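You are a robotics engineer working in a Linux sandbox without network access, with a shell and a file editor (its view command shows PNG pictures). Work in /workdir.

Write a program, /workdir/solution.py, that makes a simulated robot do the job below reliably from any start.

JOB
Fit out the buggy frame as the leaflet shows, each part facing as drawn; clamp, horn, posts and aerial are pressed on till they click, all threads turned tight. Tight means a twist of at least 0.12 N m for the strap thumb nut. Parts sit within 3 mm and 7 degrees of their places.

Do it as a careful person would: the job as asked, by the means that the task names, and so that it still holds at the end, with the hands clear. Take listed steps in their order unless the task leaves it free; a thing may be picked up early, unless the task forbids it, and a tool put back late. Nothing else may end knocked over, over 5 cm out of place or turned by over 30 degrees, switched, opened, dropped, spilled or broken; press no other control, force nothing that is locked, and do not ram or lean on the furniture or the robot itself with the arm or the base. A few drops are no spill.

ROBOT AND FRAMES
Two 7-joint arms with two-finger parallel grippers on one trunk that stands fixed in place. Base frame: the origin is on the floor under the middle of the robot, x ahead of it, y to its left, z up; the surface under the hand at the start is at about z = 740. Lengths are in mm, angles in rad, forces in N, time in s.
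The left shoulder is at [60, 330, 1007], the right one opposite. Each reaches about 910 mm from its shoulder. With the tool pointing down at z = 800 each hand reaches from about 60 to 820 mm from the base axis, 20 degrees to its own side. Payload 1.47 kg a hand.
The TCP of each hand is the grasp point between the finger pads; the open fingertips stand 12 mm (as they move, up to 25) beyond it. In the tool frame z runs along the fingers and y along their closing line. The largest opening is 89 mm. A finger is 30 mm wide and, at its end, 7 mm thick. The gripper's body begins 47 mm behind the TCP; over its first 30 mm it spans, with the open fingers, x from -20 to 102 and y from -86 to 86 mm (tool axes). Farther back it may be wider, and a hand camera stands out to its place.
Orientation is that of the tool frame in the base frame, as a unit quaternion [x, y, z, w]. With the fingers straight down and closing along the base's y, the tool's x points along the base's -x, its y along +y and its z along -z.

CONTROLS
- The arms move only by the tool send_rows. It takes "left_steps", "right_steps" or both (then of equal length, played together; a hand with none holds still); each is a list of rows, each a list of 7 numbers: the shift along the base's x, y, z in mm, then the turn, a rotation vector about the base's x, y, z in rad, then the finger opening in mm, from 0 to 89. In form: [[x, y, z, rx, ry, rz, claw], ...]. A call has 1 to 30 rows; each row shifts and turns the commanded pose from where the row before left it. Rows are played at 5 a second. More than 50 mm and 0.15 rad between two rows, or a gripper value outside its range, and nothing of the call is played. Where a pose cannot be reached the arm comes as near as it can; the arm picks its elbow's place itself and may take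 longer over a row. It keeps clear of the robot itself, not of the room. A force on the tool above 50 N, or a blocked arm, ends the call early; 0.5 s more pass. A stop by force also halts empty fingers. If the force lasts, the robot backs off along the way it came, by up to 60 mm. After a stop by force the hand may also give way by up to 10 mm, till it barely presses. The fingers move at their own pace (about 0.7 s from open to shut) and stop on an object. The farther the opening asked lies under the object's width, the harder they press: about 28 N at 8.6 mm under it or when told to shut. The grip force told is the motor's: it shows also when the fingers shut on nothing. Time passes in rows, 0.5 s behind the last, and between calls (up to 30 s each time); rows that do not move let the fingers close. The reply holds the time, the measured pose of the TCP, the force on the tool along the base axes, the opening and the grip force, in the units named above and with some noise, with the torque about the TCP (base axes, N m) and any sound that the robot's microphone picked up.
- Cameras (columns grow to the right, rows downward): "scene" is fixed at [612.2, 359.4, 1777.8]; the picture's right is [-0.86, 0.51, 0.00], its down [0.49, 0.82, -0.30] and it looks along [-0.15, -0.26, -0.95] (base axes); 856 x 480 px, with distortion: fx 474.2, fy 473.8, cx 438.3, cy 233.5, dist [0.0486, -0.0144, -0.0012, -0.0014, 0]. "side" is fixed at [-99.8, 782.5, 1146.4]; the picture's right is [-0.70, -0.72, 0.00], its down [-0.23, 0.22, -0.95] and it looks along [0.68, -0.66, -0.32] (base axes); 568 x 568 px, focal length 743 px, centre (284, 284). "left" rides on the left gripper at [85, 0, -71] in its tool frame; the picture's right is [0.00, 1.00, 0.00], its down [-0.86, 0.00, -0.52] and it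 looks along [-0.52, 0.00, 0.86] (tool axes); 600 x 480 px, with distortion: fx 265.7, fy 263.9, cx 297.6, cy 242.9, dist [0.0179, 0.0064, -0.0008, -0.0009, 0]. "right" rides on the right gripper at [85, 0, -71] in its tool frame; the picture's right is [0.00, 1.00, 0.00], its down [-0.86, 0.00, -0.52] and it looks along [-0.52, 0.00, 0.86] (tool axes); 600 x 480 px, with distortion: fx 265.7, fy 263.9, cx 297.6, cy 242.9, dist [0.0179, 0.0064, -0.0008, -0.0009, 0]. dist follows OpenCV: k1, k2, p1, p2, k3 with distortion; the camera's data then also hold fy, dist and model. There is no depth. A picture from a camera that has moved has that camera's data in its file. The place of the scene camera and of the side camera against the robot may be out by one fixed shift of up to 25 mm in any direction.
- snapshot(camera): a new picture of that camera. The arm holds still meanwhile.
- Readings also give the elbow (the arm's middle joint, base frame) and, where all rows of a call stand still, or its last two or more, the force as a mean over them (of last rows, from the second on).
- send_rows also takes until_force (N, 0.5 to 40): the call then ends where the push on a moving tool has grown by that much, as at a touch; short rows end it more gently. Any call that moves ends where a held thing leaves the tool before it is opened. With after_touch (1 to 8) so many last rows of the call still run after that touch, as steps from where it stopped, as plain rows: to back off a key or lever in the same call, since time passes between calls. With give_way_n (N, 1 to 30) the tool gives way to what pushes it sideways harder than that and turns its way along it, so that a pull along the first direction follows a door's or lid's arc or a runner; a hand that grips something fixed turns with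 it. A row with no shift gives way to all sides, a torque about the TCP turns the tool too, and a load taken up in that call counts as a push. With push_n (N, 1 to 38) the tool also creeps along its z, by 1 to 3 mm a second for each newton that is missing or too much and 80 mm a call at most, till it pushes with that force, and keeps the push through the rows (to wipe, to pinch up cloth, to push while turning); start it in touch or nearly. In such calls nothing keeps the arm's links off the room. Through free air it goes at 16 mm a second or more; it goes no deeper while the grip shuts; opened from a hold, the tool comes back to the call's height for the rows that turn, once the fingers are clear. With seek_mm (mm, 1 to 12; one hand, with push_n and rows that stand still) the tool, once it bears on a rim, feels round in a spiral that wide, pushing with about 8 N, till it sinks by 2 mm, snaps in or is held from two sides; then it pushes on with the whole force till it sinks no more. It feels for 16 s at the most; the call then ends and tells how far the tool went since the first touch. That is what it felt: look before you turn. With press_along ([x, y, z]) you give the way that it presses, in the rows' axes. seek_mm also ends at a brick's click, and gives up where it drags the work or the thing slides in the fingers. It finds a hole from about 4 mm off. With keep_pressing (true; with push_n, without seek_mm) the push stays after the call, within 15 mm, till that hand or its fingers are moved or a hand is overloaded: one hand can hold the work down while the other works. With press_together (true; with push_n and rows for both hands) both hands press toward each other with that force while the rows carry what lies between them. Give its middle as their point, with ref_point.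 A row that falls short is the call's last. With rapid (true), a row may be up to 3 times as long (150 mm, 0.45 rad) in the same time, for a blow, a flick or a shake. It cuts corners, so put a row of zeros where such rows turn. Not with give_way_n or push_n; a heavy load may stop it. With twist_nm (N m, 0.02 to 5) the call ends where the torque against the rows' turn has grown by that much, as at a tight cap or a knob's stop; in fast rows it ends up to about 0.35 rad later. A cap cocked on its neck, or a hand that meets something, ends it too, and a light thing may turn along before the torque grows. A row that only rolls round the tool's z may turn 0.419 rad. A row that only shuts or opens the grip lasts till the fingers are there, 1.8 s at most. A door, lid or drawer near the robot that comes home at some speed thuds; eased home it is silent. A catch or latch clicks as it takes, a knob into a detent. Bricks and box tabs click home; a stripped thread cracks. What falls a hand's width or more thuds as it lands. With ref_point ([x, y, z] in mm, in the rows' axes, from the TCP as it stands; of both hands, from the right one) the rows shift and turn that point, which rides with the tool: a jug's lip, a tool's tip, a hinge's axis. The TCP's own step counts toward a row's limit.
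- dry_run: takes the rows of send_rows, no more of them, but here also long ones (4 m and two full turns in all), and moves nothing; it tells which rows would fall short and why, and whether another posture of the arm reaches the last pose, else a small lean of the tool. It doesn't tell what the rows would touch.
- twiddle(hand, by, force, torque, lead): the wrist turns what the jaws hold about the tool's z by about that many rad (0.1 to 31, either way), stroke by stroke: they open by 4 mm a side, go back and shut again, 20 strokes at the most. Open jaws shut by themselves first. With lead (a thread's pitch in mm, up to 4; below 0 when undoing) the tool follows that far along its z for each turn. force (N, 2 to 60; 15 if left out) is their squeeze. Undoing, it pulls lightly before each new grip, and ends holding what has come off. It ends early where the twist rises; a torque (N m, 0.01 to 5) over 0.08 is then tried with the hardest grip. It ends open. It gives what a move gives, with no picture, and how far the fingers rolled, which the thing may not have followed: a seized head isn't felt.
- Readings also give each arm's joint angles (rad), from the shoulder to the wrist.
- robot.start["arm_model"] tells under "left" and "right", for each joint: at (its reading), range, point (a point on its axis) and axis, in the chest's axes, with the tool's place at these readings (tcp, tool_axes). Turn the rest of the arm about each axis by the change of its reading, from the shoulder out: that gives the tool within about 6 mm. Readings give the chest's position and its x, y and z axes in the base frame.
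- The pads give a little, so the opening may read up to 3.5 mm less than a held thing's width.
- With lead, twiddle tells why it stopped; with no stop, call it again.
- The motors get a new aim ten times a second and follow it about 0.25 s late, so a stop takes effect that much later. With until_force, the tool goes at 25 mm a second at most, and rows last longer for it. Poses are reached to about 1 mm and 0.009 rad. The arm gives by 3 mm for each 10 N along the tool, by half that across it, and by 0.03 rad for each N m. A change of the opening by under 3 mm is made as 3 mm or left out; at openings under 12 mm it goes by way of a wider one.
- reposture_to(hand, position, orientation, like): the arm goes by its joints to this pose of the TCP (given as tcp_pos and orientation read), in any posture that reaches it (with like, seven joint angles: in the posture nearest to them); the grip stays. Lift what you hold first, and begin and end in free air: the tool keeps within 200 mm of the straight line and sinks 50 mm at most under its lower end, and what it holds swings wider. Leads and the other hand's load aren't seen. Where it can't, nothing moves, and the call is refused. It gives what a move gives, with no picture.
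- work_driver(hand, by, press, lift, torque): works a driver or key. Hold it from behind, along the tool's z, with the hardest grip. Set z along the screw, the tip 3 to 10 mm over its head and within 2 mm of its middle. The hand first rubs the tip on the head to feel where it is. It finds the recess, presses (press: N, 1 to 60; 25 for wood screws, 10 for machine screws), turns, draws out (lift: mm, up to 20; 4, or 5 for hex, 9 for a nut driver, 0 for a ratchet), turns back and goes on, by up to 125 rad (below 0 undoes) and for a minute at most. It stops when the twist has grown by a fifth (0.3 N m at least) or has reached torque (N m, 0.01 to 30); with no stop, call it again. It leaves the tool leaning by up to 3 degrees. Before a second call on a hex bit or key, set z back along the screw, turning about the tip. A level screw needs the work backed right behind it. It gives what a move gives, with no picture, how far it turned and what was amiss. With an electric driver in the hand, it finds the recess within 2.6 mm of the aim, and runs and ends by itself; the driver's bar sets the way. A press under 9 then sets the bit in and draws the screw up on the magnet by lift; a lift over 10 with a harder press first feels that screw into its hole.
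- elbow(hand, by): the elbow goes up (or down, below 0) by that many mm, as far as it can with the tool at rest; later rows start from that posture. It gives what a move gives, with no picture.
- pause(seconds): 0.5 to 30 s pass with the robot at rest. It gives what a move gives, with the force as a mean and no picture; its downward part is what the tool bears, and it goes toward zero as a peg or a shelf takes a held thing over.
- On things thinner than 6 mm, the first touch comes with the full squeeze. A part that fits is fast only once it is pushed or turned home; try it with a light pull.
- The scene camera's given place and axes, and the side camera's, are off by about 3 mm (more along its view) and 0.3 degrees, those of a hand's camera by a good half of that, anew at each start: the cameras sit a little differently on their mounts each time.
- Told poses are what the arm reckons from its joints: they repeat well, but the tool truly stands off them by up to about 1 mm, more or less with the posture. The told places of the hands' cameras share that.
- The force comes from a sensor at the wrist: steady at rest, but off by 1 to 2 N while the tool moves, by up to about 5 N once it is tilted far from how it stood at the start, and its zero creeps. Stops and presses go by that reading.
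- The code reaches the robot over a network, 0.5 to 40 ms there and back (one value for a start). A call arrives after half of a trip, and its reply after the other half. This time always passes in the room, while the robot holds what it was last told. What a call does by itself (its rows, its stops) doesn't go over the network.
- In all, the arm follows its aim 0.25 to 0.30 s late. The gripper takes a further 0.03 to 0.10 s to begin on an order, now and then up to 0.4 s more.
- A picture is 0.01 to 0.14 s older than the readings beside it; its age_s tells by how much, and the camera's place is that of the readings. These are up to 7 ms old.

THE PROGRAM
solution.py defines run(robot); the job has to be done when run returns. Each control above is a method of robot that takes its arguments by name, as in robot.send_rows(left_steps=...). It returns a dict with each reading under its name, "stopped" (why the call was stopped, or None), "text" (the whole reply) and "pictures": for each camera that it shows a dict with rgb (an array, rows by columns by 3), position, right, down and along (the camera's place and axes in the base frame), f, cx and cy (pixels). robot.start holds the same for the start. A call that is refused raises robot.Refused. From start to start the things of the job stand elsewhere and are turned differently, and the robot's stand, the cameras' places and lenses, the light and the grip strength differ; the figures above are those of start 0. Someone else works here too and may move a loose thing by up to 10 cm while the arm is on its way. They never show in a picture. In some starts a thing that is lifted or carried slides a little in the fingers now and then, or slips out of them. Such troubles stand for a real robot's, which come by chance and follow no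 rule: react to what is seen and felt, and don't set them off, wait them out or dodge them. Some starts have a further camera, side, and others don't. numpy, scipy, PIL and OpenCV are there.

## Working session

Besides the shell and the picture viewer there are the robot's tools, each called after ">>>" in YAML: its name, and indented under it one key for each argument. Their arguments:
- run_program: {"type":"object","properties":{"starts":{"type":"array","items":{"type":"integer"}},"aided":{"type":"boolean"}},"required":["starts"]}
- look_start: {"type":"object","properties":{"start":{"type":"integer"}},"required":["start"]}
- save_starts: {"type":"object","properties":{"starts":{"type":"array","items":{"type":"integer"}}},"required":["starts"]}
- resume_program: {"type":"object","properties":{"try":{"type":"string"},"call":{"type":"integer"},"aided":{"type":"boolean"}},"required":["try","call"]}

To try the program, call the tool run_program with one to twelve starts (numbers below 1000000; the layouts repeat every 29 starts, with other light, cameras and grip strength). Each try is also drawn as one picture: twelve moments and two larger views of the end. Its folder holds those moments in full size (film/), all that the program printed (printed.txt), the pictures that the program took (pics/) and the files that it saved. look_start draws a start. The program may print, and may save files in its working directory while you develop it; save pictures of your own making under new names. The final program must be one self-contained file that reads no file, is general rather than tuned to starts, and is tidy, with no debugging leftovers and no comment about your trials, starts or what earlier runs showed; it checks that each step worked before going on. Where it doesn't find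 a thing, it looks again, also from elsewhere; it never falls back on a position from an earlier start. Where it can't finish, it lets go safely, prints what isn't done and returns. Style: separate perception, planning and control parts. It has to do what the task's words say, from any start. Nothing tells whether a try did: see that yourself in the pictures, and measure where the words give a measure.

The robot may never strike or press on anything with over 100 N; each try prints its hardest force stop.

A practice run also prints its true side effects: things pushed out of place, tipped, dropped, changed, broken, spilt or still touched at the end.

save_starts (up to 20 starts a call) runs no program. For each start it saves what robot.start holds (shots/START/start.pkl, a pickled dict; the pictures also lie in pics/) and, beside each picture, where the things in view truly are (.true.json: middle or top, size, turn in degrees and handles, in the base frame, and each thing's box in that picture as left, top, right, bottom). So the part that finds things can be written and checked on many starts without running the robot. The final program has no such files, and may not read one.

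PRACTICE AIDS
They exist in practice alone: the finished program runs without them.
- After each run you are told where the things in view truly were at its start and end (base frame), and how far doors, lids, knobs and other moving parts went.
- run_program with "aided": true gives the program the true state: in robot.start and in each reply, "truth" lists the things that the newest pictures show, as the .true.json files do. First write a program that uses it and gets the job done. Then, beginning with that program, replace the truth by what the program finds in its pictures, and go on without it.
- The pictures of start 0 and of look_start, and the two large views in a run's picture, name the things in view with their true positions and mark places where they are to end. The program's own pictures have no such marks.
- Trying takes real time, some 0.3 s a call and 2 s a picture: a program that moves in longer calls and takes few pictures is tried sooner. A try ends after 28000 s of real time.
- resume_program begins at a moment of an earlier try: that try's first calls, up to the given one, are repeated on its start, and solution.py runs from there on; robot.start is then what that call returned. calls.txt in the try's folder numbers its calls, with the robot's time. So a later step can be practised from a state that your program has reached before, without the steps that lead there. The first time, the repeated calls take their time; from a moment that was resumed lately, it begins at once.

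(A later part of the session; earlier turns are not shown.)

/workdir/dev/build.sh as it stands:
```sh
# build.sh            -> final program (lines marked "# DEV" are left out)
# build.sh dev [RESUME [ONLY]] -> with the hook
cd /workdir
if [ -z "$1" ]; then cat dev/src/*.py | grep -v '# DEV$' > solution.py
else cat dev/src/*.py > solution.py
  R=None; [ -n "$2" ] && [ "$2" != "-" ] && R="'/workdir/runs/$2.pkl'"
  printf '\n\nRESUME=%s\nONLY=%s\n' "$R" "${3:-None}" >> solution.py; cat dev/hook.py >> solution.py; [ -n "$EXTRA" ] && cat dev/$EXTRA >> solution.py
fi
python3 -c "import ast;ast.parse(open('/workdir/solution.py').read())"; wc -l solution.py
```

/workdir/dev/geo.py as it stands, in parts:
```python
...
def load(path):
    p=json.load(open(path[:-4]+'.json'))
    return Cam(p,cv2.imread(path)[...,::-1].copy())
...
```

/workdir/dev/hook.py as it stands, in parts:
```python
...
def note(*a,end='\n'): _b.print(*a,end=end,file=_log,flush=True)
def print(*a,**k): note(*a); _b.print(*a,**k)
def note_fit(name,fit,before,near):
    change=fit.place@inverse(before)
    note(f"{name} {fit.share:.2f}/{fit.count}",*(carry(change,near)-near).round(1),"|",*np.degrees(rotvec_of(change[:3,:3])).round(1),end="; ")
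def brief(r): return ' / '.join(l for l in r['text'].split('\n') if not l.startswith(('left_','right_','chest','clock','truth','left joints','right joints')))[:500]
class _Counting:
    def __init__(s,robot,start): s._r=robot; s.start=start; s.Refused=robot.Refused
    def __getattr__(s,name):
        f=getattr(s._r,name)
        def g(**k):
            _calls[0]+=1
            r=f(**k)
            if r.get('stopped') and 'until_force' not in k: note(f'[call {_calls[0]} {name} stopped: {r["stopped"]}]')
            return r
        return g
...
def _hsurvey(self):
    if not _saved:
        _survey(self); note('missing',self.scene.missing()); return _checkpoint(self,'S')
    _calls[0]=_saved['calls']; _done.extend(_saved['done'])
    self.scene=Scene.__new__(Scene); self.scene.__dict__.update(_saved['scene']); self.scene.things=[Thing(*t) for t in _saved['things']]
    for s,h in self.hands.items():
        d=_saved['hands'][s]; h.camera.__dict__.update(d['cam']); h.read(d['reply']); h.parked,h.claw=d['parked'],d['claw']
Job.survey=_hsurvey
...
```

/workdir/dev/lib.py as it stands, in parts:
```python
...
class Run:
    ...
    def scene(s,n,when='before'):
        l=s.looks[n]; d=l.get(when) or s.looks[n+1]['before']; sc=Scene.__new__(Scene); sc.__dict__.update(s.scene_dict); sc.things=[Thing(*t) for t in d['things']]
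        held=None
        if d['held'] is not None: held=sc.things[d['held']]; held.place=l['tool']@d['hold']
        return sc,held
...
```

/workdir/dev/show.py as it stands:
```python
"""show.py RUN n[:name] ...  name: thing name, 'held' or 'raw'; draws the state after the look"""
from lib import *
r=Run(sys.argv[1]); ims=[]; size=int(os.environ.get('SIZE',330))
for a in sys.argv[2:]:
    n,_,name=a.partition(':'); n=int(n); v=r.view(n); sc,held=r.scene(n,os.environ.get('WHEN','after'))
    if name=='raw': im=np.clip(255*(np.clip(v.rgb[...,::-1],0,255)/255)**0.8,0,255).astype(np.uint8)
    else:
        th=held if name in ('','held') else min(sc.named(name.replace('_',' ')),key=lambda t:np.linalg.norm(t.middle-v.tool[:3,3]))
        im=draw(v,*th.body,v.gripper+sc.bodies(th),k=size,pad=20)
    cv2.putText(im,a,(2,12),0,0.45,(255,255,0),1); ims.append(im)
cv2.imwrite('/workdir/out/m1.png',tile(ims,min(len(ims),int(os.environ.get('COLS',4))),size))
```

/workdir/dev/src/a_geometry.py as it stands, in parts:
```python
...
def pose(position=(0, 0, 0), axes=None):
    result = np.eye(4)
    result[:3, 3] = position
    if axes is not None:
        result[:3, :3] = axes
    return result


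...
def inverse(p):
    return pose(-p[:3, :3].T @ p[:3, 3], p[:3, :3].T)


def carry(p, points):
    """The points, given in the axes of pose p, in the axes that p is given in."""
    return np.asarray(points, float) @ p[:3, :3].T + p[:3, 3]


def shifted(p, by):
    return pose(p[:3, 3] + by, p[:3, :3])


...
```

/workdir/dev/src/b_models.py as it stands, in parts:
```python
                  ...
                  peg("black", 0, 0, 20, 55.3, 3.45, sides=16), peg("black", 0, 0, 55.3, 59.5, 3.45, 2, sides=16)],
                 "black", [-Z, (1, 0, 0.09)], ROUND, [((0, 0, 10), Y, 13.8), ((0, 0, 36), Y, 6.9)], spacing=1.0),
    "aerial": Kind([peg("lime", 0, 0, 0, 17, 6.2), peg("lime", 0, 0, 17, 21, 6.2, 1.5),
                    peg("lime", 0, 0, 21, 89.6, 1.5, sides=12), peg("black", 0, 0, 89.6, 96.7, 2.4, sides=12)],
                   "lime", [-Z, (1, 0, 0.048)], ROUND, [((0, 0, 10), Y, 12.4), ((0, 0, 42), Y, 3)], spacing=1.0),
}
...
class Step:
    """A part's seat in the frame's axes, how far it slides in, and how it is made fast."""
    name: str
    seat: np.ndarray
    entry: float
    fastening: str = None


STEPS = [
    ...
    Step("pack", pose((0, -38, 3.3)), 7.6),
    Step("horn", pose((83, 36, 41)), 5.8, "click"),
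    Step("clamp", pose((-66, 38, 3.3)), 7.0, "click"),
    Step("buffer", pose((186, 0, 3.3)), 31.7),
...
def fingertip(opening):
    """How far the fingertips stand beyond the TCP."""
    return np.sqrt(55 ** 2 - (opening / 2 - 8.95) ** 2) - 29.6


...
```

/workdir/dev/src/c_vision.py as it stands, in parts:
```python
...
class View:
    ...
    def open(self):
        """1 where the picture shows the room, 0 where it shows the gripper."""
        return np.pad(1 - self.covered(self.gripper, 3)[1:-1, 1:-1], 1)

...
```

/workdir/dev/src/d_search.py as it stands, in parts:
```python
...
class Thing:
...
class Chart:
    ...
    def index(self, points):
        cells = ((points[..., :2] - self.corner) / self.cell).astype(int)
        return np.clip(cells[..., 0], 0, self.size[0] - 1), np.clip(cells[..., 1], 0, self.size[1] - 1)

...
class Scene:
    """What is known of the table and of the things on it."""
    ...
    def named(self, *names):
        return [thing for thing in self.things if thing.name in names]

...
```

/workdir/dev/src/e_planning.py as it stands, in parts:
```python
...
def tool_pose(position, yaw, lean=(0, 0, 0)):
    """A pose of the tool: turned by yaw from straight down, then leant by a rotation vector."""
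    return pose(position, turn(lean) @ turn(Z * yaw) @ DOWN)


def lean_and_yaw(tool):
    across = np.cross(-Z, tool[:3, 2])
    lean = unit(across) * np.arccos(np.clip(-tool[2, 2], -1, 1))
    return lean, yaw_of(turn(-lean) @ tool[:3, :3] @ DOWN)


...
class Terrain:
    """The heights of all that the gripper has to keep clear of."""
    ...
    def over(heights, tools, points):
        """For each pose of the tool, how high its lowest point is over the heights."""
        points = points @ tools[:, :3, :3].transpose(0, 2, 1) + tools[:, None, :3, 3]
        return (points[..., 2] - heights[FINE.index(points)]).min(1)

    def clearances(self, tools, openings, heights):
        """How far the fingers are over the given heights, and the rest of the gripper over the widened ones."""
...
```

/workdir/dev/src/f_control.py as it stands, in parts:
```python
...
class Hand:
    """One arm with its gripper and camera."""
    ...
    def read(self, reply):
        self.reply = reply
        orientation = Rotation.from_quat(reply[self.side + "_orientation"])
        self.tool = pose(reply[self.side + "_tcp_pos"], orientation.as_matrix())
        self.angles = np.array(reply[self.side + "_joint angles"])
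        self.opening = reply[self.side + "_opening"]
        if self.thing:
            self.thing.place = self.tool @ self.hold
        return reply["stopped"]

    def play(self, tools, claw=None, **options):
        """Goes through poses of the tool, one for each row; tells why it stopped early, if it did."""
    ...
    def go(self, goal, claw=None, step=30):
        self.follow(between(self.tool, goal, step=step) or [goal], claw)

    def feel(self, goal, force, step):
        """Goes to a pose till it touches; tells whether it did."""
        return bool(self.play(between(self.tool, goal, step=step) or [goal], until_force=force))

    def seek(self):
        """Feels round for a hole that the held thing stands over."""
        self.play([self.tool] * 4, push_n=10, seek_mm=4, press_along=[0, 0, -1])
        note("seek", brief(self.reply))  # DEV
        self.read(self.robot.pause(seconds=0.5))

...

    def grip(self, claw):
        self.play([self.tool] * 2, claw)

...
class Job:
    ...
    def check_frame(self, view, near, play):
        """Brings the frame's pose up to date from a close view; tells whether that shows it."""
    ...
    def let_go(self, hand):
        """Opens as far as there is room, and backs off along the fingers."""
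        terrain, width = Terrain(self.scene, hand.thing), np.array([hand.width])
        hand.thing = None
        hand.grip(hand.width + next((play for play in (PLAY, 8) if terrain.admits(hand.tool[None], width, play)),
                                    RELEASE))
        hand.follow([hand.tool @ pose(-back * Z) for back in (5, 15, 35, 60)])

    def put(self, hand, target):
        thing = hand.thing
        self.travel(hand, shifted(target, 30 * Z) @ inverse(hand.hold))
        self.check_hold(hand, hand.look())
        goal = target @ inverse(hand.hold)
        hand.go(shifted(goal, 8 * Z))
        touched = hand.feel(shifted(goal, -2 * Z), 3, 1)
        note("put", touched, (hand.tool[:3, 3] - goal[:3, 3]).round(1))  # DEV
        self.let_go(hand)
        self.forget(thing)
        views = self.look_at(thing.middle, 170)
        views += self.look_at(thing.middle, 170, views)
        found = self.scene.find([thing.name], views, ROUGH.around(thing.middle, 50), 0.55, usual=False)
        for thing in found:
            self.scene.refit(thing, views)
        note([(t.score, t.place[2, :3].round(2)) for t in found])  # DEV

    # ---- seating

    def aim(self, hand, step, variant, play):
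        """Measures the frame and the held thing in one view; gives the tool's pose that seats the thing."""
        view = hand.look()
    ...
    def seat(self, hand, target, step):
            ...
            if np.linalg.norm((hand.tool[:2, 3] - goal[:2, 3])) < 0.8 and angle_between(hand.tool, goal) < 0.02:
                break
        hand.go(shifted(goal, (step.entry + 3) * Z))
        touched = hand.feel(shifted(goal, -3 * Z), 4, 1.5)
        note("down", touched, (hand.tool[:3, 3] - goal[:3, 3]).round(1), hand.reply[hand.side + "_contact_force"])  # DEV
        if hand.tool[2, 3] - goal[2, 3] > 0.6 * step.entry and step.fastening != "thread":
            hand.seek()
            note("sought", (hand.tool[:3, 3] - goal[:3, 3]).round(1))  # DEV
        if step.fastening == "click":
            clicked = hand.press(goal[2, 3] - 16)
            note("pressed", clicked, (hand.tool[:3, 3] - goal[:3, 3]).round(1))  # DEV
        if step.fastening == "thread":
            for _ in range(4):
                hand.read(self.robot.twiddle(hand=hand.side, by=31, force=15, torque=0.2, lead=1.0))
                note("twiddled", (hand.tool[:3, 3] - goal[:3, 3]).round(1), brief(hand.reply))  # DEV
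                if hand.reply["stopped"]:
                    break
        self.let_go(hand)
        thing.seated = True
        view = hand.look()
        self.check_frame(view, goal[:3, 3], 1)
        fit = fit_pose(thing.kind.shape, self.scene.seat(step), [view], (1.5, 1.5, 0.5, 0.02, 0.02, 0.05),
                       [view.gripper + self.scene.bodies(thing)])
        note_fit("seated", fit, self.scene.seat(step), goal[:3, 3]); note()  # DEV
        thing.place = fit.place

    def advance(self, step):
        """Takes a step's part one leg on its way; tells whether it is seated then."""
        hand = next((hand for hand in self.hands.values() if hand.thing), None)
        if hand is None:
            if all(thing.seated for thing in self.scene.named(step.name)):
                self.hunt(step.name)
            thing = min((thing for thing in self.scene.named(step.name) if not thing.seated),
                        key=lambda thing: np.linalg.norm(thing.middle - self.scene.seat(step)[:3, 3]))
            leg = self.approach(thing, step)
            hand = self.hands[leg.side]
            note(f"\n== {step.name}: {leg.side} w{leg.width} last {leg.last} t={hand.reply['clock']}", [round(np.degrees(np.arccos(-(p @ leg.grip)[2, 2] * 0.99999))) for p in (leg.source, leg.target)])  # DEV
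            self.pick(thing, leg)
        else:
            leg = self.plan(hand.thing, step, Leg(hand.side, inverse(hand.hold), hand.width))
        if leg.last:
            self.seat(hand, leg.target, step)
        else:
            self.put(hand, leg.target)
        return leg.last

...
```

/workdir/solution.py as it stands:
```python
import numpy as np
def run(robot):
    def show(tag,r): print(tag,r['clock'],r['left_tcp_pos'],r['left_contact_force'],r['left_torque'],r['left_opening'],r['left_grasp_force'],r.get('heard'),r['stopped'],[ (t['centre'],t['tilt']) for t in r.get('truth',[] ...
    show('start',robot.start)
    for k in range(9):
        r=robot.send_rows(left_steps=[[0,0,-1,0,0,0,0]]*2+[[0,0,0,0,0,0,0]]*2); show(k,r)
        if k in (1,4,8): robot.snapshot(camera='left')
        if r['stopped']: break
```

```bash
cd /workdir; python3 - <<'E'
p='dev/src/b_models.py'; s=open(p).read()
s=s.replace("[((0, 0, 10), Y, 13.8), ((0, 0, 36), Y, 6.9)]","[((0, 0, 32), Y, 6.9)]")
s=s.replace("[((0, 0, 10), Y, 12.4), ((0, 0, 42), Y, 3)]","[((0, 0, 33), Y, 3)]")
s=s.replace('''    """A part's seat in the frame's axes, how far it slides in, and how it is made fast."""''','''    """A part's seat in the frame's axes, how far it slides in, and how it is made fast.

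    A part with a crown is pressed on that point by the shut fingers, any other one on its shoulder.
    """''')
s=s.replace('''    fastening: str = None
''','''    fastening: str = None
    crown: tuple = None
''')
s=s.replace('5.8, "click")','5.8, "click", (0, 3, 13.8))').replace('7.0, "click")','7.0, "click", (0, 0, 45.7))')
open(p,'w').write(s)
p='dev/src/f_control.py'; s=open(p).read()
s=s.replace('''        self.opening = reply[self.side + "_opening"]
''','''        self.opening = reply[self.side + "_opening"]
        self.load = reply[self.side + "_contact_force"][2]
''')
a=s.index('    def seek(self)'); b=s.index('    def grip(self')
s=s[:a]+'''    def ease(self, unloaded):
        """Rises till the tool hardly presses any more."""
        for _ in range(5):
            if self.load > unloaded + 2.5:
                note("ease", self.load, unloaded, self.tool[:3, 3])  # DEV
                self.play([shifted(self.tool, 0.45 * (self.load - unloaded) * Z)] * 2)

    def seek(self):
        """Feels round for a hole that the held thing stands over."""
        unloaded = self.load
        self.play([self.tool] * 4, push_n=10, seek_mm=4, press_along=[0, 0, -1])
        note("seek", self.load, self.tool[:3, 3], brief(self.reply))  # DEV
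        self.read(self.robot.pause(seconds=0.5))
        note("paused", self.load, self.tool[:3, 3])  # DEV
        self.ease(unloaded)

    def press(self):
        """Presses straight down, from a touch; tells whether it heard a click."""
        unloaded = self.load
        self.feel(shifted(self.tool, -45 * Z), 39, 1.5)
        note("press", self.reply[self.side + "_contact_force"], brief(self.reply))  # DEV
        clicked = "heard" in self.reply
        self.ease(unloaded)
        return clicked

'''+s[b:]
a=s.index('        if step.fastening == "click":'); b=s.index('        if step.fastening == "thread":\n            for _')
s=s[:a]+'''        if step.fastening == "click" and not step.crown:
            clicked = hand.press()
            note("pressed", clicked, (hand.tool[:3, 3] - goal[:3, 3]).round(1))  # DEV
'''+s[b:]
s=s.replace('''        self.let_go(hand)
        thing.seated = True
''','''        self.let_go(hand)
        if step.crown:
            tool = tool_pose(carry(self.scene.seat(step), step.crown) + fingertip(0) * Z, lean_and_yaw(hand.tool)[1])
            hand.go(shifted(tool, 40 * Z), 0)
            hand.go(shifted(tool, (step.entry + 4) * Z))
            hand.feel(shifted(tool, -3 * Z), 3, 1.5)
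            note("on crown", (hand.tool[:3, 3] - tool[:3, 3]).round(1))  # DEV
            clicked = hand.press()
            note("pressed", clicked, (hand.tool[:3, 3] - tool[:3, 3]).round(1))  # DEV
            hand.go(shifted(tool, 45 * Z))
            hand.grip(60)
        thing.seated = True
''')
s=s.replace("np.arccos(-(p @ leg.grip)[2, 2] * 0.99999)","np.arccos(np.clip(-(p @ leg.grip)[2, 2], -1, 1))")
s=s.replace('''        note_fit("seated", fit, self.scene.seat(step), goal[:3, 3]); note()  # DEV''','''        note_fit("seated", fit, self.scene.seat(step), goal[:3, 3]); note(true_places(hand.reply, self.scene, thing))  # DEV''')
open(p,'w').write(s)
p='dev/hook.py'; s=open(p).read()
s=s.replace('class _Counting','''def true_places(r,scene,thing):
    T=r.get('truth') or []
    if not T: return ''
    t=min(T,key=lambda t:np.linalg.norm(thing.middle-t['centre']))
    return f"TRUE {t['name']} {carry(inverse(scene.named('frame')[0].place),t['centre']).round(1)} tilt {t.get('tilt')} yaw {t['yaw']}"
class _Counting''')
open(p,'w').write(s)
E
bash dev/build.sh dev 016_start0/state4
```

```text
1866 solution.py
```

>>> resume_program:
  try: "016_start0"
  call: 151
  aided: true

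```text
start 0: the program ran to its end; ended at 491 s after 130 calls; force stops 0; side effects: bg brace is still touched; picture: runs/019_start0/film.png
truly, at the start (base frame, mm): buggy motor middle [557.0, 420.0, 758.0], turned 94.0 degrees; speed controller middle [462.0, 416.0, 751.0], turned 44.0 degrees; receiver middle [356.0, 371.0, 749.0], turned -46.0 degrees; steering servo middle [397.0, -137.0, 762.0], turned -110.0 degrees; drive pack middle [393.0, 224.0, 751.0], turned 168.0 degrees; pack strap middle [453.0, 13.0, 749.0], turned -92.0 degrees; front buffer middle [470.0, 301.0, 749.0], turned -86.0 degrees; buffer brace middle [355.0, 111.0, 748.0], turned 163.0 degrees; short red damper stay middle [636.0, -145.0, 767.0], turned -87.0 degrees; tall blue damper stay middle [639.0, -201.0, 774.0], turned -87.0 degrees; motor clamp middle [740.0, 376.0, 748.0], turned 102.0 degrees; strap thumb nut middle [361.0, 15.0, 746.0], turned 72.0 degrees; body post middle [524.0, -149.0, 778.0], turned -87.0 degrees; strap thumb nut middle [771.0, -178.0, 746.0], turned -18.0 degrees; body post middle [527.0, -209.0, 778.0], turned -87.0 degrees; servo horn middle [397.0, -30.0, 746.0], turned 104.0 degrees
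truly, at the end (base frame, mm): buggy motor middle [625.0, 179.0, 762.0], turned -90.0 degrees; speed controller middle [622.0, 119.0, 755.0], turned -90.0 degrees; receiver middle [622.0, 76.0, 753.0], turned -90.0 degrees; steering servo middle [622.0, 33.0, 766.0], turned -90.0 degrees; drive pack middle [548.0, 107.0, 755.0], turned 90.0 degrees; pack strap middle [445.0, 97.0, 749.0], turned -82.0 degrees; front buffer middle [577.0, -57.0, 773.0], turned -96.0 degrees; buffer brace middle [453.0, 18.0, 766.0], turned 0.0 degrees; short red damper stay middle [636.0, -145.0, 767.0], turned -87.0 degrees; tall blue damper stay middle [639.0, -201.0, 774.0], turned -87.0 degrees; motor clamp middle [624.0, 173.0, 767.0], turned 90.0 degrees; strap thumb nut middle [361.0, 15.0, 746.0], turned 72.0 degrees; body post middle [524.0, -149.0, 778.0], turned -87.0 degrees; strap thumb nut middle [771.0, -178.0, 746.0], turned -18.0 degrees; body post middle [527.0, -209.0, 778.0], turned -87.0 degrees; servo horn middle [613.0, 23.0, 791.0], turned -87.0 degrees
!! brace: the frame was not where it had been
!! brace: the left hand fell short
!! brace: the left hand fell short
!! brace: the left hand fell short
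!! brace: the left hand fell short
!! brace: the left hand fell short
Traceback (most recent call last):
  File "solution.py", line 1862, in run
    try: _run(robot)
         ~~~~^^^^^^^
  File "solution.py", line 1781, in run
    job.fit(step)
    ~~~~~~~^^^^^^
  File "solution.py", line 1858, in _hfit
    _fit(self,step); _done.append(i); _checkpoint(self,i)
    ~~~~^^^^^^^^^^^
  File "solution.py", line 1774, in fit
    raise Mishap(f"the {step.name} could not be fitted")
<run_path>.Mishap: the brace could not be fitted
```

```bash
cd /workdir; cut -c1-400 runs/019_start0/log.txt | grep -v '^  '
```

```text
#0 lying 0.78/0 -0.9 0.5 -0.1 | -0.0 0.0 -0.2; 
== horn: left w31.6 last False t=297.9 [0, 67]
grip 31.6 31.8 False
#1 firm 0.66/94 -0.5 0.0 0.0 | 0.0 0.4 0.0; slid 0.73/94 -1.1 -0.0 1.8 | 0.2 -4.6 -0.2; 
#2 firm 0.60/100 -0.3 0.1 0.0 | -0.1 0.9 0.1; slid 0.67/98 -1.0 0.0 1.9 | 0.1 -4.1 -0.1; 
put False [ 0.1  0.3 -0.9]
#3 #4 [(np.float64(0.762821655681278), array([0.14, 0.37, 0.92]))]
#5 lying 0.72/0 -0.4 -0.4 -0.0 | 0.0 -0.0 -0.9; 
== horn: left w13.6 last True t=331.6 [23, 0]
grip 13.6 14.1 False
#6 firm 0.53/78 -0.2 -0.1 -0.0 | -0.1 1.3 -0.3; slid 0.55/83 0.7 -0.1 -1.2 | -0.1 2.1 -0.3; 
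#7 frame 0.41/517 -0.2 -0.6 -0.3 | -0.0 -0.0 0.1; firm 0.52/79 0.1 0.3 -0.0 | 0.2 -0.1 -0.6; slid 0.53/79 0.9 0.2 -1.0 | 0.2 0.4 -0.8; 
#8 frame 0.40/493 0.3 0.3 -0.0 | -0.0 -0.0 -0.1; firm 0.51/77 0.1 -0.7 -0.0 | -0.1 -0.2 0.1; slid 0.42/86 5.5 -0.4 -1.0 | -0.0 -23.8 -0.1; 
#9 frame 0.42/491 -0.0 0.2 -0.0 | 0.0 -0.0 0.0; firm 0.48/79 -0.1 0.6 -0.0 | 0.1 -0.2 -0.4; slid 0.52/81 0.9 0.4 -1.2 | 0.0 0.6 -0.6; 
down True [ 0.4 -0.1  2.5] [-0.4, 0.2, 1.0]
on crown [0.5 0.3 0.7]
press [0.0, 0.2, 1.2] heard: snap / stopped in row 21 (left hand): the force on the tool changed by as much as was asked; the commanded pose now lies on the row's line, as far along as the tool got
pressed True [ 5.7 -1.2 -0.3]
#10 frame 0.53/593 -0.1 0.1 0.0 | 0.0 0.0 0.1; seated 0.88/64 -0.4 -0.7 0.3 | -0.1 -0.7 2.0; TRUE servo horn [84.2 28.2 51.1] tilt 0 yaw -87.0
<<state5 call 194 clock 365.4 real 72 cpu 6>>
#11 lying 0.65/0 -0.3 -0.9 -0.0 | 0.0 0.0 0.9; 
== clamp: left w59.6 last True t=370.3 [60, 30]
grip 59.6 59.9 False
#12 firm 0.71/212 0.7 0.1 0.1 | 0.2 -3.3 0.2; slid 0.72/212 0.4 0.1 0.4 | 0.2 -3.3 0.1; 
#13 frame 0.66/243 0.2 -1.5 0.1 | -0.0 0.0 -0.0; firm 0.70/183 0.1 -0.3 0.1 | -0.3 -0.8 -0.3; slid 0.71/198 -0.5 -0.1 0.6 | -0.2 -1.0 -0.4; 
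#14 frame 0.55/157 -0.1 0.2 -0.0 | -0.0 -0.0 0.0; firm 0.64/169 -0.3 0.0 0.0 | 0.1 0.8 -0.2; slid 0.64/166 -0.5 0.1 0.2 | 0.2 0.8 -0.1; 
#15 frame 0.50/143 0.2 -0.0 -0.0 | 0.0 -0.0 -0.0; firm 0.57/161 -0.5 0.0 0.0 | 0.0 1.0 -0.0; slid 0.60/156 -0.2 0.1 0.3 | 0.1 -0.3 0.2; 
#16 frame 0.68/87 0.2 -0.2 0.0 | -0.0 0.0 -0.1; firm 0.70/161 0.4 -0.0 0.1 | -0.0 -1.0 -0.0; slid 0.68/155 0.1 0.0 0.3 | 0.0 -1.2 0.1; 
down True [-0.4  0.3  1.6] [0.7, -0.1, 1.1]
on crown [0.4 0.1 1.4]
press [-0.9, -0.3, 0.0] heard: snap / stopped in row 17 (left hand): the force on the tool changed by as much as was asked; the commanded pose now lies on the row's line, as far along as the tool got
pressed True [0.9 0.3 0.1]
#17 frame 0.78/278 2.7 -0.5 0.0 | -0.0 -0.0 -0.4; seated 0.69/80 -0.8 0.7 -0.3 | -0.5 -0.4 1.1; TRUE motor clamp [-66.8  38.8  26.7] tilt 0 yaw 90.0
<<state6 call 220 clock 405.6 real 114 cpu 7>>
#18 lying 0.91/0 -0.9 -0.8 -0.1 | 0.0 -0.0 -0.1; 
== buffer: left w40.8 last True t=409.1 [0, 0]
grip 40.8 40.7 False
#19 firm 0.81/214 -0.1 -0.0 0.2 | 0.4 0.2 0.2; slid 0.84/207 -0.2 -0.0 0.4 | 0.3 0.0 0.2; 
#20 frame 0.60/179 0.0 2.6 -0.1 | -0.0 0.0 -0.1; firm 0.85/177 0.1 -0.0 0.1 | 0.2 -0.1 -0.1; slid 0.85/177 -0.0 -0.0 0.2 | 0.2 -0.2 -0.1; 
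#21 frame 0.53/109 0.1 7.5 0.1 | -0.0 0.0 -0.1; firm 0.83/163 -0.0 0.0 0.0 | 0.0 -0.0 0.0; slid 0.83/163 -0.1 0.0 0.1 | -0.0 -0.1 0.0; 
#22 frame 0.56/52 0.2 20.6 0.2 | -0.0 0.0 -0.0; firm 0.75/140 -0.1 -0.1 0.0 | 0.1 0.0 -0.0; slid 0.81/128 -0.3 -0.1 0.2 | -0.1 -0.1 -0.0; 
#23 frame 0.00/0 0.7 48.3 0.7 | -0.0 -0.0 -0.0; firm 0.64/165 -0.0 0.0 0.0 | -0.0 -0.0 0.0; slid 0.68/155 -0.2 0.0 0.2 | -0.2 -0.1 0.0; 
down True [ 0.1 -0.6 29.6] [-0.5, -0.3, 1.2]
[call 238 send_rows stopped: stopped in row 4 (left hand): it sank and bears again, or is held from two sides; the commanded pose is now the measured one]
seek 1.4 [582.7 -58.6 795.9] the left tool went since the first touch: [-5.6, -4.1, -5.9] / stopped in row 4 (left hand): it sank and bears again, or is held from two sides; the commanded pose is now the measured one
paused 0.5 [583.1 -58.8 795.9]
sought [-4.8 -5.  23. ]
#24 frame 0.00/0 1.6 48.9 6.0 | -0.0 -0.0 -0.0; seated 0.00/0 0.9 0.6 5.3 | -0.0 -0.0 -0.0; TRUE front buffer [132.   -4.5  36.1] tilt 27 yaw -96.0
<<state7 call 242 clock 436.4 real 148 cpu 8>>
#25 lying 0.93/0 0.5 -1.3 0.0 | -0.0 0.0 -0.7; 
== strap: left w7.2 last True t=440.1 [0, 0]
grip 7.2 8.1 False
#26 firm 0.72/169 0.1 -0.2 -0.1 | -0.1 -0.5 0.0; slid 0.79/150 0.1 -0.3 -0.2 | -0.4 -0.4 0.0; 
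#27 frame 0.83/52 -3.5 0.1 5.3 | -0.0 -0.0 1.2; firm 0.65/132 -0.0 -0.0 -0.1 | -0.2 0.0 0.0; slid 0.62/126 -0.1 -0.1 -0.5 | -0.4 0.3 0.0; 
#28 frame 0.00/0 -20.7 -0.1 22.4 | 0.0 0.0 0.0; firm 0.80/150 0.0 -0.1 -0.1 | -0.1 0.0 0.1; slid 0.77/149 -0.0 -0.1 -0.5 | -0.3 0.3 0.1; 
down False [ 1.3  0.3 -2.7] [-0.3, -0.2, 0.1]
#29 frame 1.00/50 -20.1 -0.0 53.3 | 0.0 -0.0 -0.4; seated 1.00/36 44.3 -0.8 87.7 | -0.0 -0.0 -0.2; TRUE drive pack [ -0.8 -66.5  31.5] tilt 0 yaw 90.0
<<state8 call 258 clock 457.1 real 165 cpu 10>>
#30 lying 0.87/0 -1.0 0.0 -0.1 | 0.0 -0.0 -0.0; 
== brace: left w7.0 last True t=459.9 [0, 0]
grip 7.0 8.1 False
#31 firm 0.51/104 0.4 -0.1 -0.0 | 0.1 0.2 -0.1; slid 0.52/104 0.6 -0.1 -0.4 | 0.1 0.5 -0.0; 
#32 frame 0.00/0 -0.3 32.9 152.9 | -0.0 0.0 0.0; #33 !! brace: the frame was not where it had been
#34 firm 0.70/105 -0.1 0.2 -0.0 | -0.1 -0.1 -0.1; slid 0.70/102 -0.0 0.2 -0.1 | -0.1 -0.0 -0.1; 
!! brace: the left hand fell short
!! brace: the left hand fell short
#35 firm 0.68/102 -0.1 -0.4 -0.0 | 0.1 -1.3 0.0; slid 0.68/104 0.0 -0.4 -0.4 | 0.3 -1.1 0.1; 
!! brace: the left hand fell short
!! brace: the left hand fell short
#36 firm 0.72/102 -1.5 0.1 -0.1 | -0.1 -0.1 0.0; slid 0.68/105 0.2 0.1 -0.9 | 0.2 -0.8 0.0; 
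!! brace: the left hand fell short
Traceback (most recent call last):
<run_path>.Mishap: the brace could not be fitted
```

```bash
cd /workdir; python3 - <<'E'
p='dev/src/a_geometry.py'; s=open(p).read()
s=s.replace("    return pose(-p[:3, :3].T @ p[:3, 3], p[:3, :3].T)","    return np.linalg.inv(p)")
open(p,'w').write(s)
p='dev/hook.py'; s=open(p).read()
s=s.replace("    for s,h in self.hands.items():\n        d=_saved","    for t in self.scene.things: t.place=pose(t.place[:3,3],Rotation.from_matrix(t.place[:3,:3]).as_matrix())\n    for s,h in self.hands.items():\n        d=_saved")
open(p,'w').write(s)
p='dev/src/f_control.py'; s=open(p).read()
s=s.replace("self.check_frame(view, goal[:3, 3], 1)","self.check_frame(view, goal[:3, 3], 3)")
open(p,'w').write(s)
E
python3 -c "
import pickle
d=pickle.load(open('runs/019_start0/state6.pkl','rb')); print(d['things'][0])"
bash dev/build.sh dev 019_start0/state6
```

```text
('frame', array([[-1.31908817e-02,  1.00221500e+00, -1.26141449e-03,
         5.83430923e+02],
       [-9.92972253e-01, -1.33126589e-02, -1.73273293e-03,
         1.02286176e+02],
       [-1.73654234e-03,  1.23668330e-03,  1.00307134e+00,
         7.40176044e+02],
       [ 0.00000000e+00,  0.00000000e+00,  0.00000000e+00,
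         1.00000000e+00]]), np.float64(0.7668459115495997), False)
1867 solution.py
```

>>> resume_program:
  try: "019_start0"
  call: 220
  aided: true

```text
start 0: the program ran to its end; ended at 1028 s after 181 calls; force stops 0; side effects: none; picture: runs/020_start0/film.png
truly, at the start (base frame, mm): buggy motor middle [557.0, 420.0, 758.0], turned 94.0 degrees; speed controller middle [462.0, 416.0, 751.0], turned 44.0 degrees; receiver middle [356.0, 371.0, 749.0], turned -46.0 degrees; steering servo middle [397.0, -137.0, 762.0], turned -110.0 degrees; drive pack middle [393.0, 224.0, 751.0], turned 168.0 degrees; pack strap middle [453.0, 13.0, 749.0], turned -92.0 degrees; front buffer middle [470.0, 301.0, 749.0], turned -86.0 degrees; buffer brace middle [355.0, 111.0, 748.0], turned 163.0 degrees; short red damper stay middle [636.0, -145.0, 767.0], turned -87.0 degrees; tall blue damper stay middle [639.0, -201.0, 774.0], turned -87.0 degrees; motor clamp middle [740.0, 376.0, 748.0], turned 102.0 degrees; strap thumb nut middle [361.0, 15.0, 746.0], turned 72.0 degrees; body post middle [524.0, -149.0, 778.0], turned -87.0 degrees; strap thumb nut middle [771.0, -178.0, 746.0], turned -18.0 degrees; body post middle [527.0, -209.0, 778.0], turned -87.0 degrees; servo horn middle [397.0, -30.0, 746.0], turned 104.0 degrees
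truly, at the end (base frame, mm): buggy motor middle [622.0, 174.0, 762.0], turned -91.0 degrees; speed controller middle [618.0, 114.0, 755.0], turned -92.0 degrees; receiver middle [616.0, 72.0, 753.0], turned -92.0 degrees; steering servo middle [615.0, 29.0, 766.0], turned -92.0 degrees; drive pack middle [543.0, 104.0, 755.0], turned 88.0 degrees; pack strap middle [544.0, 104.0, 776.0], turned -92.0 degrees; front buffer middle [576.0, -86.0, 753.0], turned -92.0 degrees; buffer brace middle [576.0, -83.0, 770.0], turned -92.0 degrees; short red damper stay middle [636.0, -145.0, 767.0], turned -87.0 degrees; tall blue damper stay middle [639.0, -201.0, 774.0], turned -87.0 degrees; motor clamp middle [621.0, 168.0, 767.0], turned 88.0 degrees; strap thumb nut middle [541.0, 26.0, 779.0], turned -122.0 degrees; body post middle [524.0, -149.0, 778.0], turned -87.0 degrees; strap thumb nut middle [546.0, 182.0, 779.0], turned -163.0 degrees; body post middle [527.0, -209.0, 778.0], turned -87.0 degrees; servo horn middle [606.0, 18.0, 791.0], turned -88.0 degrees
!! tall stay: the fingers missed the tall stay
!! tall stay: the fingers missed the tall stay
!! tall stay: the tall stay is not where it was
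!! tall stay: the tall stay is not where it was
!! tall stay: the tall stay is not where it was
!! tall stay: the fingers missed the tall stay
Traceback (most recent call last):
  File "solution.py", line 1863, in run
    try: _run(robot)
         ~~~~^^^^^^^
  File "solution.py", line 1781, in run
    job.fit(step)
    ~~~~~~~^^^^^^
  File "solution.py", line 1859, in _hfit
    _fit(self,step); _done.append(i); _checkpoint(self,i)
    ~~~~^^^^^^^^^^^
  File "solution.py", line 1774, in fit
    raise Mishap(f"the {step.name} could not be fitted")
<run_path>.Mishap: the tall stay could not be fitted
```

```bash
cd /workdir; cut -c1-400 runs/020_start0/log.txt | grep -v '^  '
```

```text
#0 lying 0.90/0 -0.8 -1.1 -0.1 | -0.0 -0.0 -0.1; 
== buffer: left w40.8 last True t=409.4 [0, 0]
grip 40.8 40.7 False
#1 firm 0.83/216 -0.1 -0.0 0.1 | 0.4 -0.1 0.1; slid 0.83/215 -0.1 -0.0 0.3 | 0.4 -0.2 0.1; 
#2 frame 0.58/395 -0.2 0.8 -0.1 | -0.0 0.1 0.0; firm 0.83/189 0.0 -0.0 0.1 | 0.1 -0.1 -0.0; slid 0.83/190 -0.0 -0.0 0.1 | 0.1 -0.2 -0.0; 
#3 frame 0.52/338 -0.1 0.1 0.0 | 0.0 0.0 -0.1; firm 0.77/208 -0.0 0.0 0.0 | -0.0 -0.0 -0.0; slid 0.77/208 -0.0 0.0 0.1 | -0.1 -0.1 -0.0; 
down True [ 0.8 -0.   0.5] [-0.5, -0.3, 0.5]
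#4 frame 0.58/461 0.2 1.1 -0.1 | -0.0 0.0 0.1; seated 0.89/166 0.6 -0.6 0.2 | 0.1 0.0 -0.3; TRUE front buffer [189.3   1.2  13.3] tilt 0 yaw -91.0
<<state7 call 236 clock 431.1 real 119 cpu 2>>
#5 lying 0.93/0 0.5 -1.1 -0.1 | 0.0 0.0 -0.7; 
== strap: left w7.2 last True t=434.7 [0, 0]
grip 7.2 8.1 False
#6 firm 0.66/181 0.2 -0.0 -0.0 | 0.0 -0.2 -0.1; slid 0.66/181 0.2 -0.0 -0.1 | 0.0 -0.2 -0.1; 
#7 frame 0.64/374 0.5 -1.4 0.0 | -0.0 0.0 0.2; firm 0.63/170 -0.0 0.0 -0.1 | 0.0 0.1 0.0; slid 0.65/153 -0.1 -0.0 -0.5 | -0.1 0.3 0.0; 
#8 frame 0.64/373 -0.1 -0.0 -0.0 | -0.0 0.0 -0.1; firm 0.76/182 -0.0 -0.0 -0.1 | 0.0 0.0 0.0; slid 0.77/182 -0.0 -0.0 -0.3 | -0.1 0.2 0.0; 
#9 frame 0.65/358 -0.0 -0.1 0.0 | -0.0 -0.0 0.0; firm 0.77/181 -0.0 0.0 -0.1 | 0.0 0.0 -0.0; slid 0.77/183 -0.0 -0.0 -0.3 | -0.1 0.2 0.0; 
down True [0.7 0.3 0.7] [-0.4, 0.1, 1.0]
#10 frame 0.70/413 0.3 0.0 -0.0 | -0.0 0.1 -0.0; seated 0.80/249 0.4 -0.1 0.3 | 0.1 -0.1 -0.1; TRUE pack strap [ -0.8 -36.9  36.2] tilt 0 yaw -91.0
<<state8 call 254 clock 453.3 real 143 cpu 3>>
#11 lying 0.87/0 -1.2 0.0 -0.1 | 0.0 -0.0 -0.1; 
== brace: left w7.0 last True t=455.6 [0, 0]
grip 7.0 8.1 False
#12 firm 0.52/109 0.4 -0.1 -0.0 | -0.0 -0.0 -0.1; slid 0.53/108 0.8 -0.1 -0.8 | -0.1 0.5 0.1; 
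#13 frame 0.71/347 0.1 1.3 0.2 | 0.0 -0.1 -0.3; firm 0.73/101 0.1 0.1 -0.1 | -0.0 0.0 0.0; slid 0.71/103 0.3 0.1 -0.5 | -0.1 0.1 0.0; 
#14 frame 0.61/324 -0.3 0.1 0.0 | 0.0 -0.0 -0.0; firm 0.76/115 0.0 0.0 -0.0 | 0.0 0.1 -0.0; slid 0.78/112 0.1 0.0 -0.2 | 0.0 0.1 -0.0; 
down True [ 0.1 -0.9  0.9] [-0.7, -0.2, 0.9]
#15 frame 0.75/362 0.3 -0.2 -0.0 | -0.0 -0.0 0.1; seated 1.00/147 0.3 -0.8 0.5 | 0.1 -0.2 0.3; TRUE buffer brace [186.    0.1  30. ] tilt 0 yaw -91.0
<<state9 call 271 clock 479.7 real 172 cpu 4>>
#16 lying 0.91/0 -0.3 0.7 -0.0 | -0.0 0.0 0.4; 
== nut: left w21.8 last True t=482.3 [0, 0]
grip 21.8 20.7 False
#17 firm 0.85/54 0.1 -0.1 0.0 | -0.0 2.9 -0.0; slid 0.87/54 -0.8 -0.1 1.0 | -0.1 1.3 -0.0; 
#18 frame 0.65/399 -1.2 -0.4 0.2 | -0.0 -0.0 0.2; firm 0.98/54 -0.0 -0.0 0.0 | -0.1 0.1 0.0; slid 1.00/54 -0.7 0.0 0.7 | -0.2 -1.0 0.0; 
#19 frame 0.57/425 0.0 0.1 -0.0 | -0.0 0.0 -0.0; firm 0.98/54 0.0 -0.0 0.0 | -0.1 -0.2 0.0; slid 1.00/53 -0.4 0.0 0.5 | -0.2 -1.0 0.0; 
down True [-0.2 -0.4  5.5] [-0.8, 0.0, 0.9]
twiddled [-1.9  0.1  4.4] fingers rolled: 19.548 / strokes: 7
[call 286 twiddle stopped: the twist at the wrist rose to the torque asked for]
twiddled [-2.9  0.7  4. ] fingers rolled: 17.994 / strokes: 8 / stopped: the twist at the wrist rose to the torque asked for
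#20 frame 0.78/269 -3.3 1.0 -0.2 | 0.0 0.0 -1.0; seated 1.00/77 0.1 -0.3 0.0 | -0.0 0.3 -0.8; TRUE strap thumb nut [ 78.3 -38.   38.9] tilt 0 yaw -122.0
<<state10 call 289 clock 639.3 real 397 cpu 5>>
#21 lying 0.91/0 0.2 -0.2 -0.1 | -0.0 0.0 0.4; 
== nut: right w21.8 last False t=650.1 [10, 10]
grip 21.8 21.5 False
#22 firm 1.00/57 -0.4 -0.0 0.0 | -0.1 1.1 0.0; slid 1.00/57 -0.5 -0.0 0.2 | -0.1 1.0 0.0; 
#23 firm 1.00/57 -0.0 -0.0 0.0 | -0.0 -0.0 0.0; slid 1.00/57 -0.2 -0.0 0.2 | -0.1 -0.3 0.0; 
put False [-0.3 -0.1 -0.2]
#24 #25 [(np.float64(0.8355954057531488), array([0., 0., 1.]))]
#26 lying 0.90/0 -0.4 0.6 -0.1 | -0.0 0.0 0.5; 
== nut: left w21.8 last True t=691.5 [0, 0]
grip 21.8 21.1 False
#27 firm 0.80/56 0.1 -0.0 0.0 | 0.0 2.5 -0.0; slid 0.78/54 -0.9 -0.0 1.1 | 0.1 0.9 -0.0; 
#28 frame 0.78/449 -0.5 -0.3 -0.1 | 0.0 0.1 -0.0; firm 0.86/49 0.1 -0.0 -0.0 | 0.0 -0.0 -0.0; slid 0.84/49 0.3 -0.0 -0.2 | 0.1 0.3 -0.0; 
#29 frame 0.76/354 0.2 0.2 -0.0 | 0.0 0.0 0.1; firm 0.95/56 -0.1 -0.0 0.0 | -0.0 -0.2 -0.0; slid 0.95/55 -0.3 0.0 0.2 | -0.1 -0.5 -0.0; 
down True [0.6 0.1 7.4] [-0.6, 0.1, -0.3]
twiddled [0.9 0.4 8.4] fingers rolled: 17.802 / strokes: 7
twiddled [-0.2  0.4  7.9] fingers rolled: 18.85 / strokes: 7
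[call 327 twiddle stopped: the twist at the wrist rose to the torque asked for]
twiddled [-0.4  0.1  8.1] fingers rolled: 3.211 / strokes: 4 / stopped: the twist at the wrist rose to the torque asked for
#30 frame 0.72/508 -0.1 -0.6 0.2 | 0.1 -0.0 -0.0; seated 1.00/50 -0.1 0.3 0.0 | -0.2 -0.1 -0.0; TRUE strap thumb nut [-77.6 -37.3  38.9] tilt 0 yaw -163.0
<<state11 call 330 clock 865.4 real 699 cpu 9>>
#31 #32 studied 0.50/0 -0.6 0.1 -0.0 | -0.0 0.0 0.1; #33 lying 0.47/0 0.0 -0.3 -0.0 | -0.0 -0.0 0.1; 
== tall stay: left w5 last True t=888.5 [30, 30]
!! tall stay: the fingers missed the tall stay
#34 #35 #36 studied 0.58/0 -4.8 -1.8 8.7 | -0.5 0.1 0.1; #37 lying 0.53/0 -4.8 -0.7 -0.0 | 0.0 0.0 0.1; 
== tall stay: left w5 last True t=918.5 [30, 30]
!! tall stay: the fingers missed the tall stay
#38 #39 #40 studied 0.59/0 -2.2 -0.1 0.0 | -0.0 0.0 0.2; #41 !! tall stay: the tall stay is not where it was
#42 #43 #44 studied 0.61/0 -1.9 -0.1 -0.0 | -0.0 0.0 0.2; #45 !! tall stay: the tall stay is not where it was
#46 #47 #48 studied 0.57/0 -1.8 -0.3 0.0 | -0.0 0.0 0.2; #49 !! tall stay: the tall stay is not where it was
#50 #51 #52 studied 0.58/0 -4.7 -1.9 8.2 | -0.4 0.4 0.3; #53 lying 0.49/0 -3.1 -0.4 -0.0 | 0.0 0.0 0.2; 
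== tall stay: left w5 last True t=1022.6 [30, 30]
!! tall stay: the fingers missed the tall stay
Traceback (most recent call last):
<run_path>.Mishap: the tall stay could not be fitted
```

```bash
cd /workdir; SIZE=400 COLS=3 python3 dev/show.py 020 31:tall_stay 32:tall_stay 33:tall_stay 33:raw 35:tall_stay 36:tall_stay
```

```text
(no output)
```

View /workdir/out/m1.png

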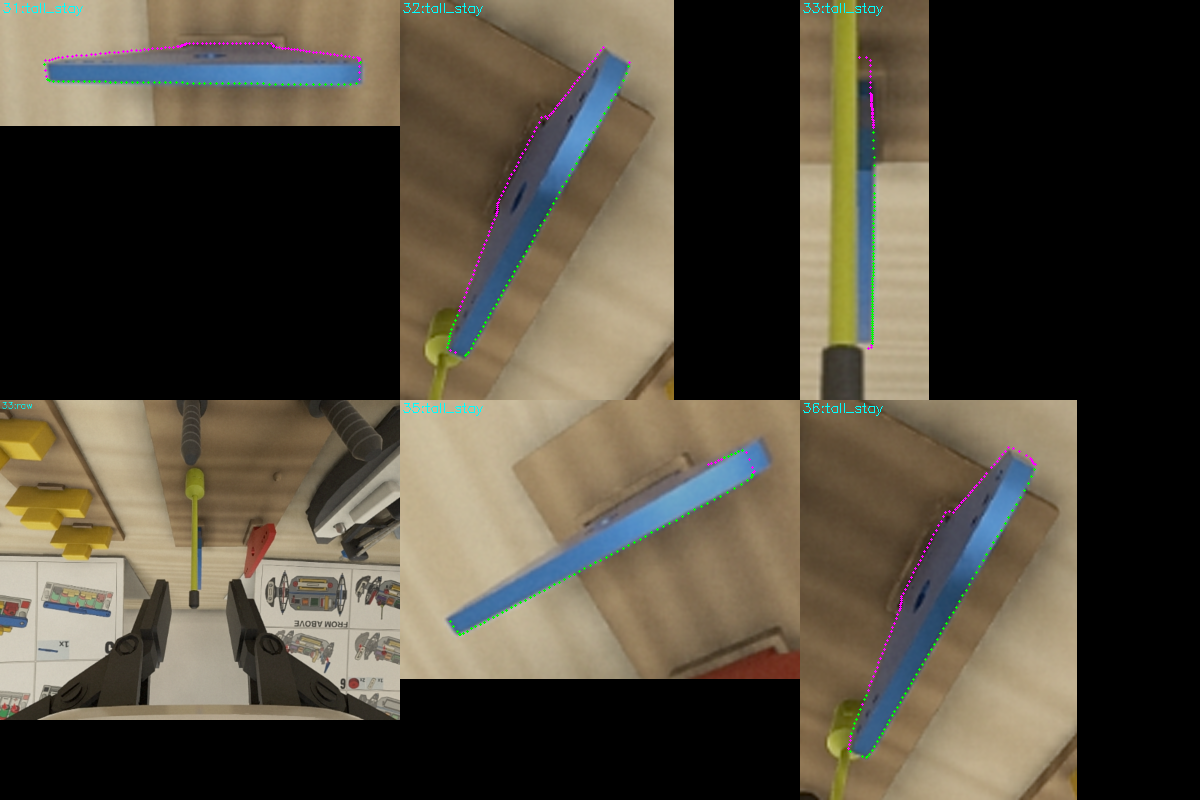

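```bash
cd /workdir; cat >> dev/lib.py <<'E'
def load_state(name):
    d=pickle.load(open(f'/workdir/runs/{name}.pkl','rb')); sc=Scene.__new__(Scene); sc.__dict__.update(d['scene']); sc.things=[Thing(*t) for t in d['things']]
    R=type('R',(),{'start':d['start']}); hands={h:Hand(R,h) for h in ('left','right')}
    for s,h in hands.items(): h.read(d['hands'][s]['reply']); h.parked=d['hands'][s]['parked']; h.camera.__dict__.update(d['hands'][s]['cam'])
    return sc,hands
E
cat > dev/t1.py <<'E'
from lib import *
r=Run('020'); sc,_=r.scene(33,'after'); th=sc.named('tall stay')[0]
_,hands=load_state('020_start0/state11')
for n in ('aerial','tall stay','short stay','rack'): print(n,sc.named(n)[0].place[:3,3],sc.named(n)[0].score)
hov=r.looks[33]['tool']; goal=hov@pose(60*Z); print(goal)
top=carry(sc.named('aerial')[0].place,(0,0,96.7)); print(top,carry(inverse(goal),top))
T=Terrain(sc,th); print(T.clearances(goal[None],5,T.near), len(T.BODY))
print(r.looks[34]['tool'][:3,3]-hov[:3,3])
B=T.BODY; print(B[B[:,2]>-56].round(0).tolist())
E
python3 dev/t1.py; grep -n "" runs/020_start0/calls.txt | sed -n 335,343p
```

```text
aerial [ 575.368 -206.67   748.009] 0.8364199304588329
tall stay [ 638.574 -201.63   747.984] 0.47451317834645285
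short stay [ 635.698 -145.81   747.963] 0.8482799580694491
rack [ 556.777 -180.013  739.988] 0.8124470978104631
[[  -0.867   -0.044    0.496  626.283]
 [  -0.037    0.999    0.024 -202.04 ]
 [  -0.497    0.003   -0.868  797.034]
 [   0.       0.       0.       1.   ]]
[ 575.273 -206.72   844.709] [ 20.705  -2.291 -66.804]
(array([21.191]), array([7.058])) 380
[-2.5 32.9 69.7]
[[-24.0, -50.0, -48.0], [-26.0, -29.0, -54.0], [-26.0, -14.0, -54.0], [-26.0, 0.0, -54.0], [-26.0, 29.0, -54.0], [-24.0, 50.0, -48.0], [-21.0, -50.0, -54.0], [-18.0, -29.0, -48.0], [-18.0, -14.0, -48.0], [-18.0, 14.0, -48.0], [-18.0, 29.0, -48.0], [-18.0, 43.0, -48.0], [-6.0, -43.0, -48.0], [-6.0, -29.0, -48.0], [-6.0, -14.0, -48.0], [-6.0, 14.0, -48.0], [-6.0, 29.0, -48.0], [-6.0, 43.0, -48.0], [10.0, -50.0, -54.0], [18.0, -29.0, -48.0], [18.0, -14.0, -48.0], [18.0, 14.0, -48.0], [18.0, 29.0, -48.0], [18.0, 43.0, -48.0], [24.0, -50.0, -48.0], [26.0, -29.0, -54.0], [26.0, -14.0, -54.0], [26.0, 14.0, -54.0], [26.0, 29.0, -54.0], [24.0, 50.0, -48.0]]
335:335 878.7 s send_rows
336:336 878.7 s snapshot
337:337 882.9 s send_rows
338:338 888.5 s send_rows
339:339 888.5 s snapshot
340:340 889.8 s send_rows
341:341 892.1 s send_rows
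342:342 893.3 s send_rows
343:343 896.3 s send_rows
```

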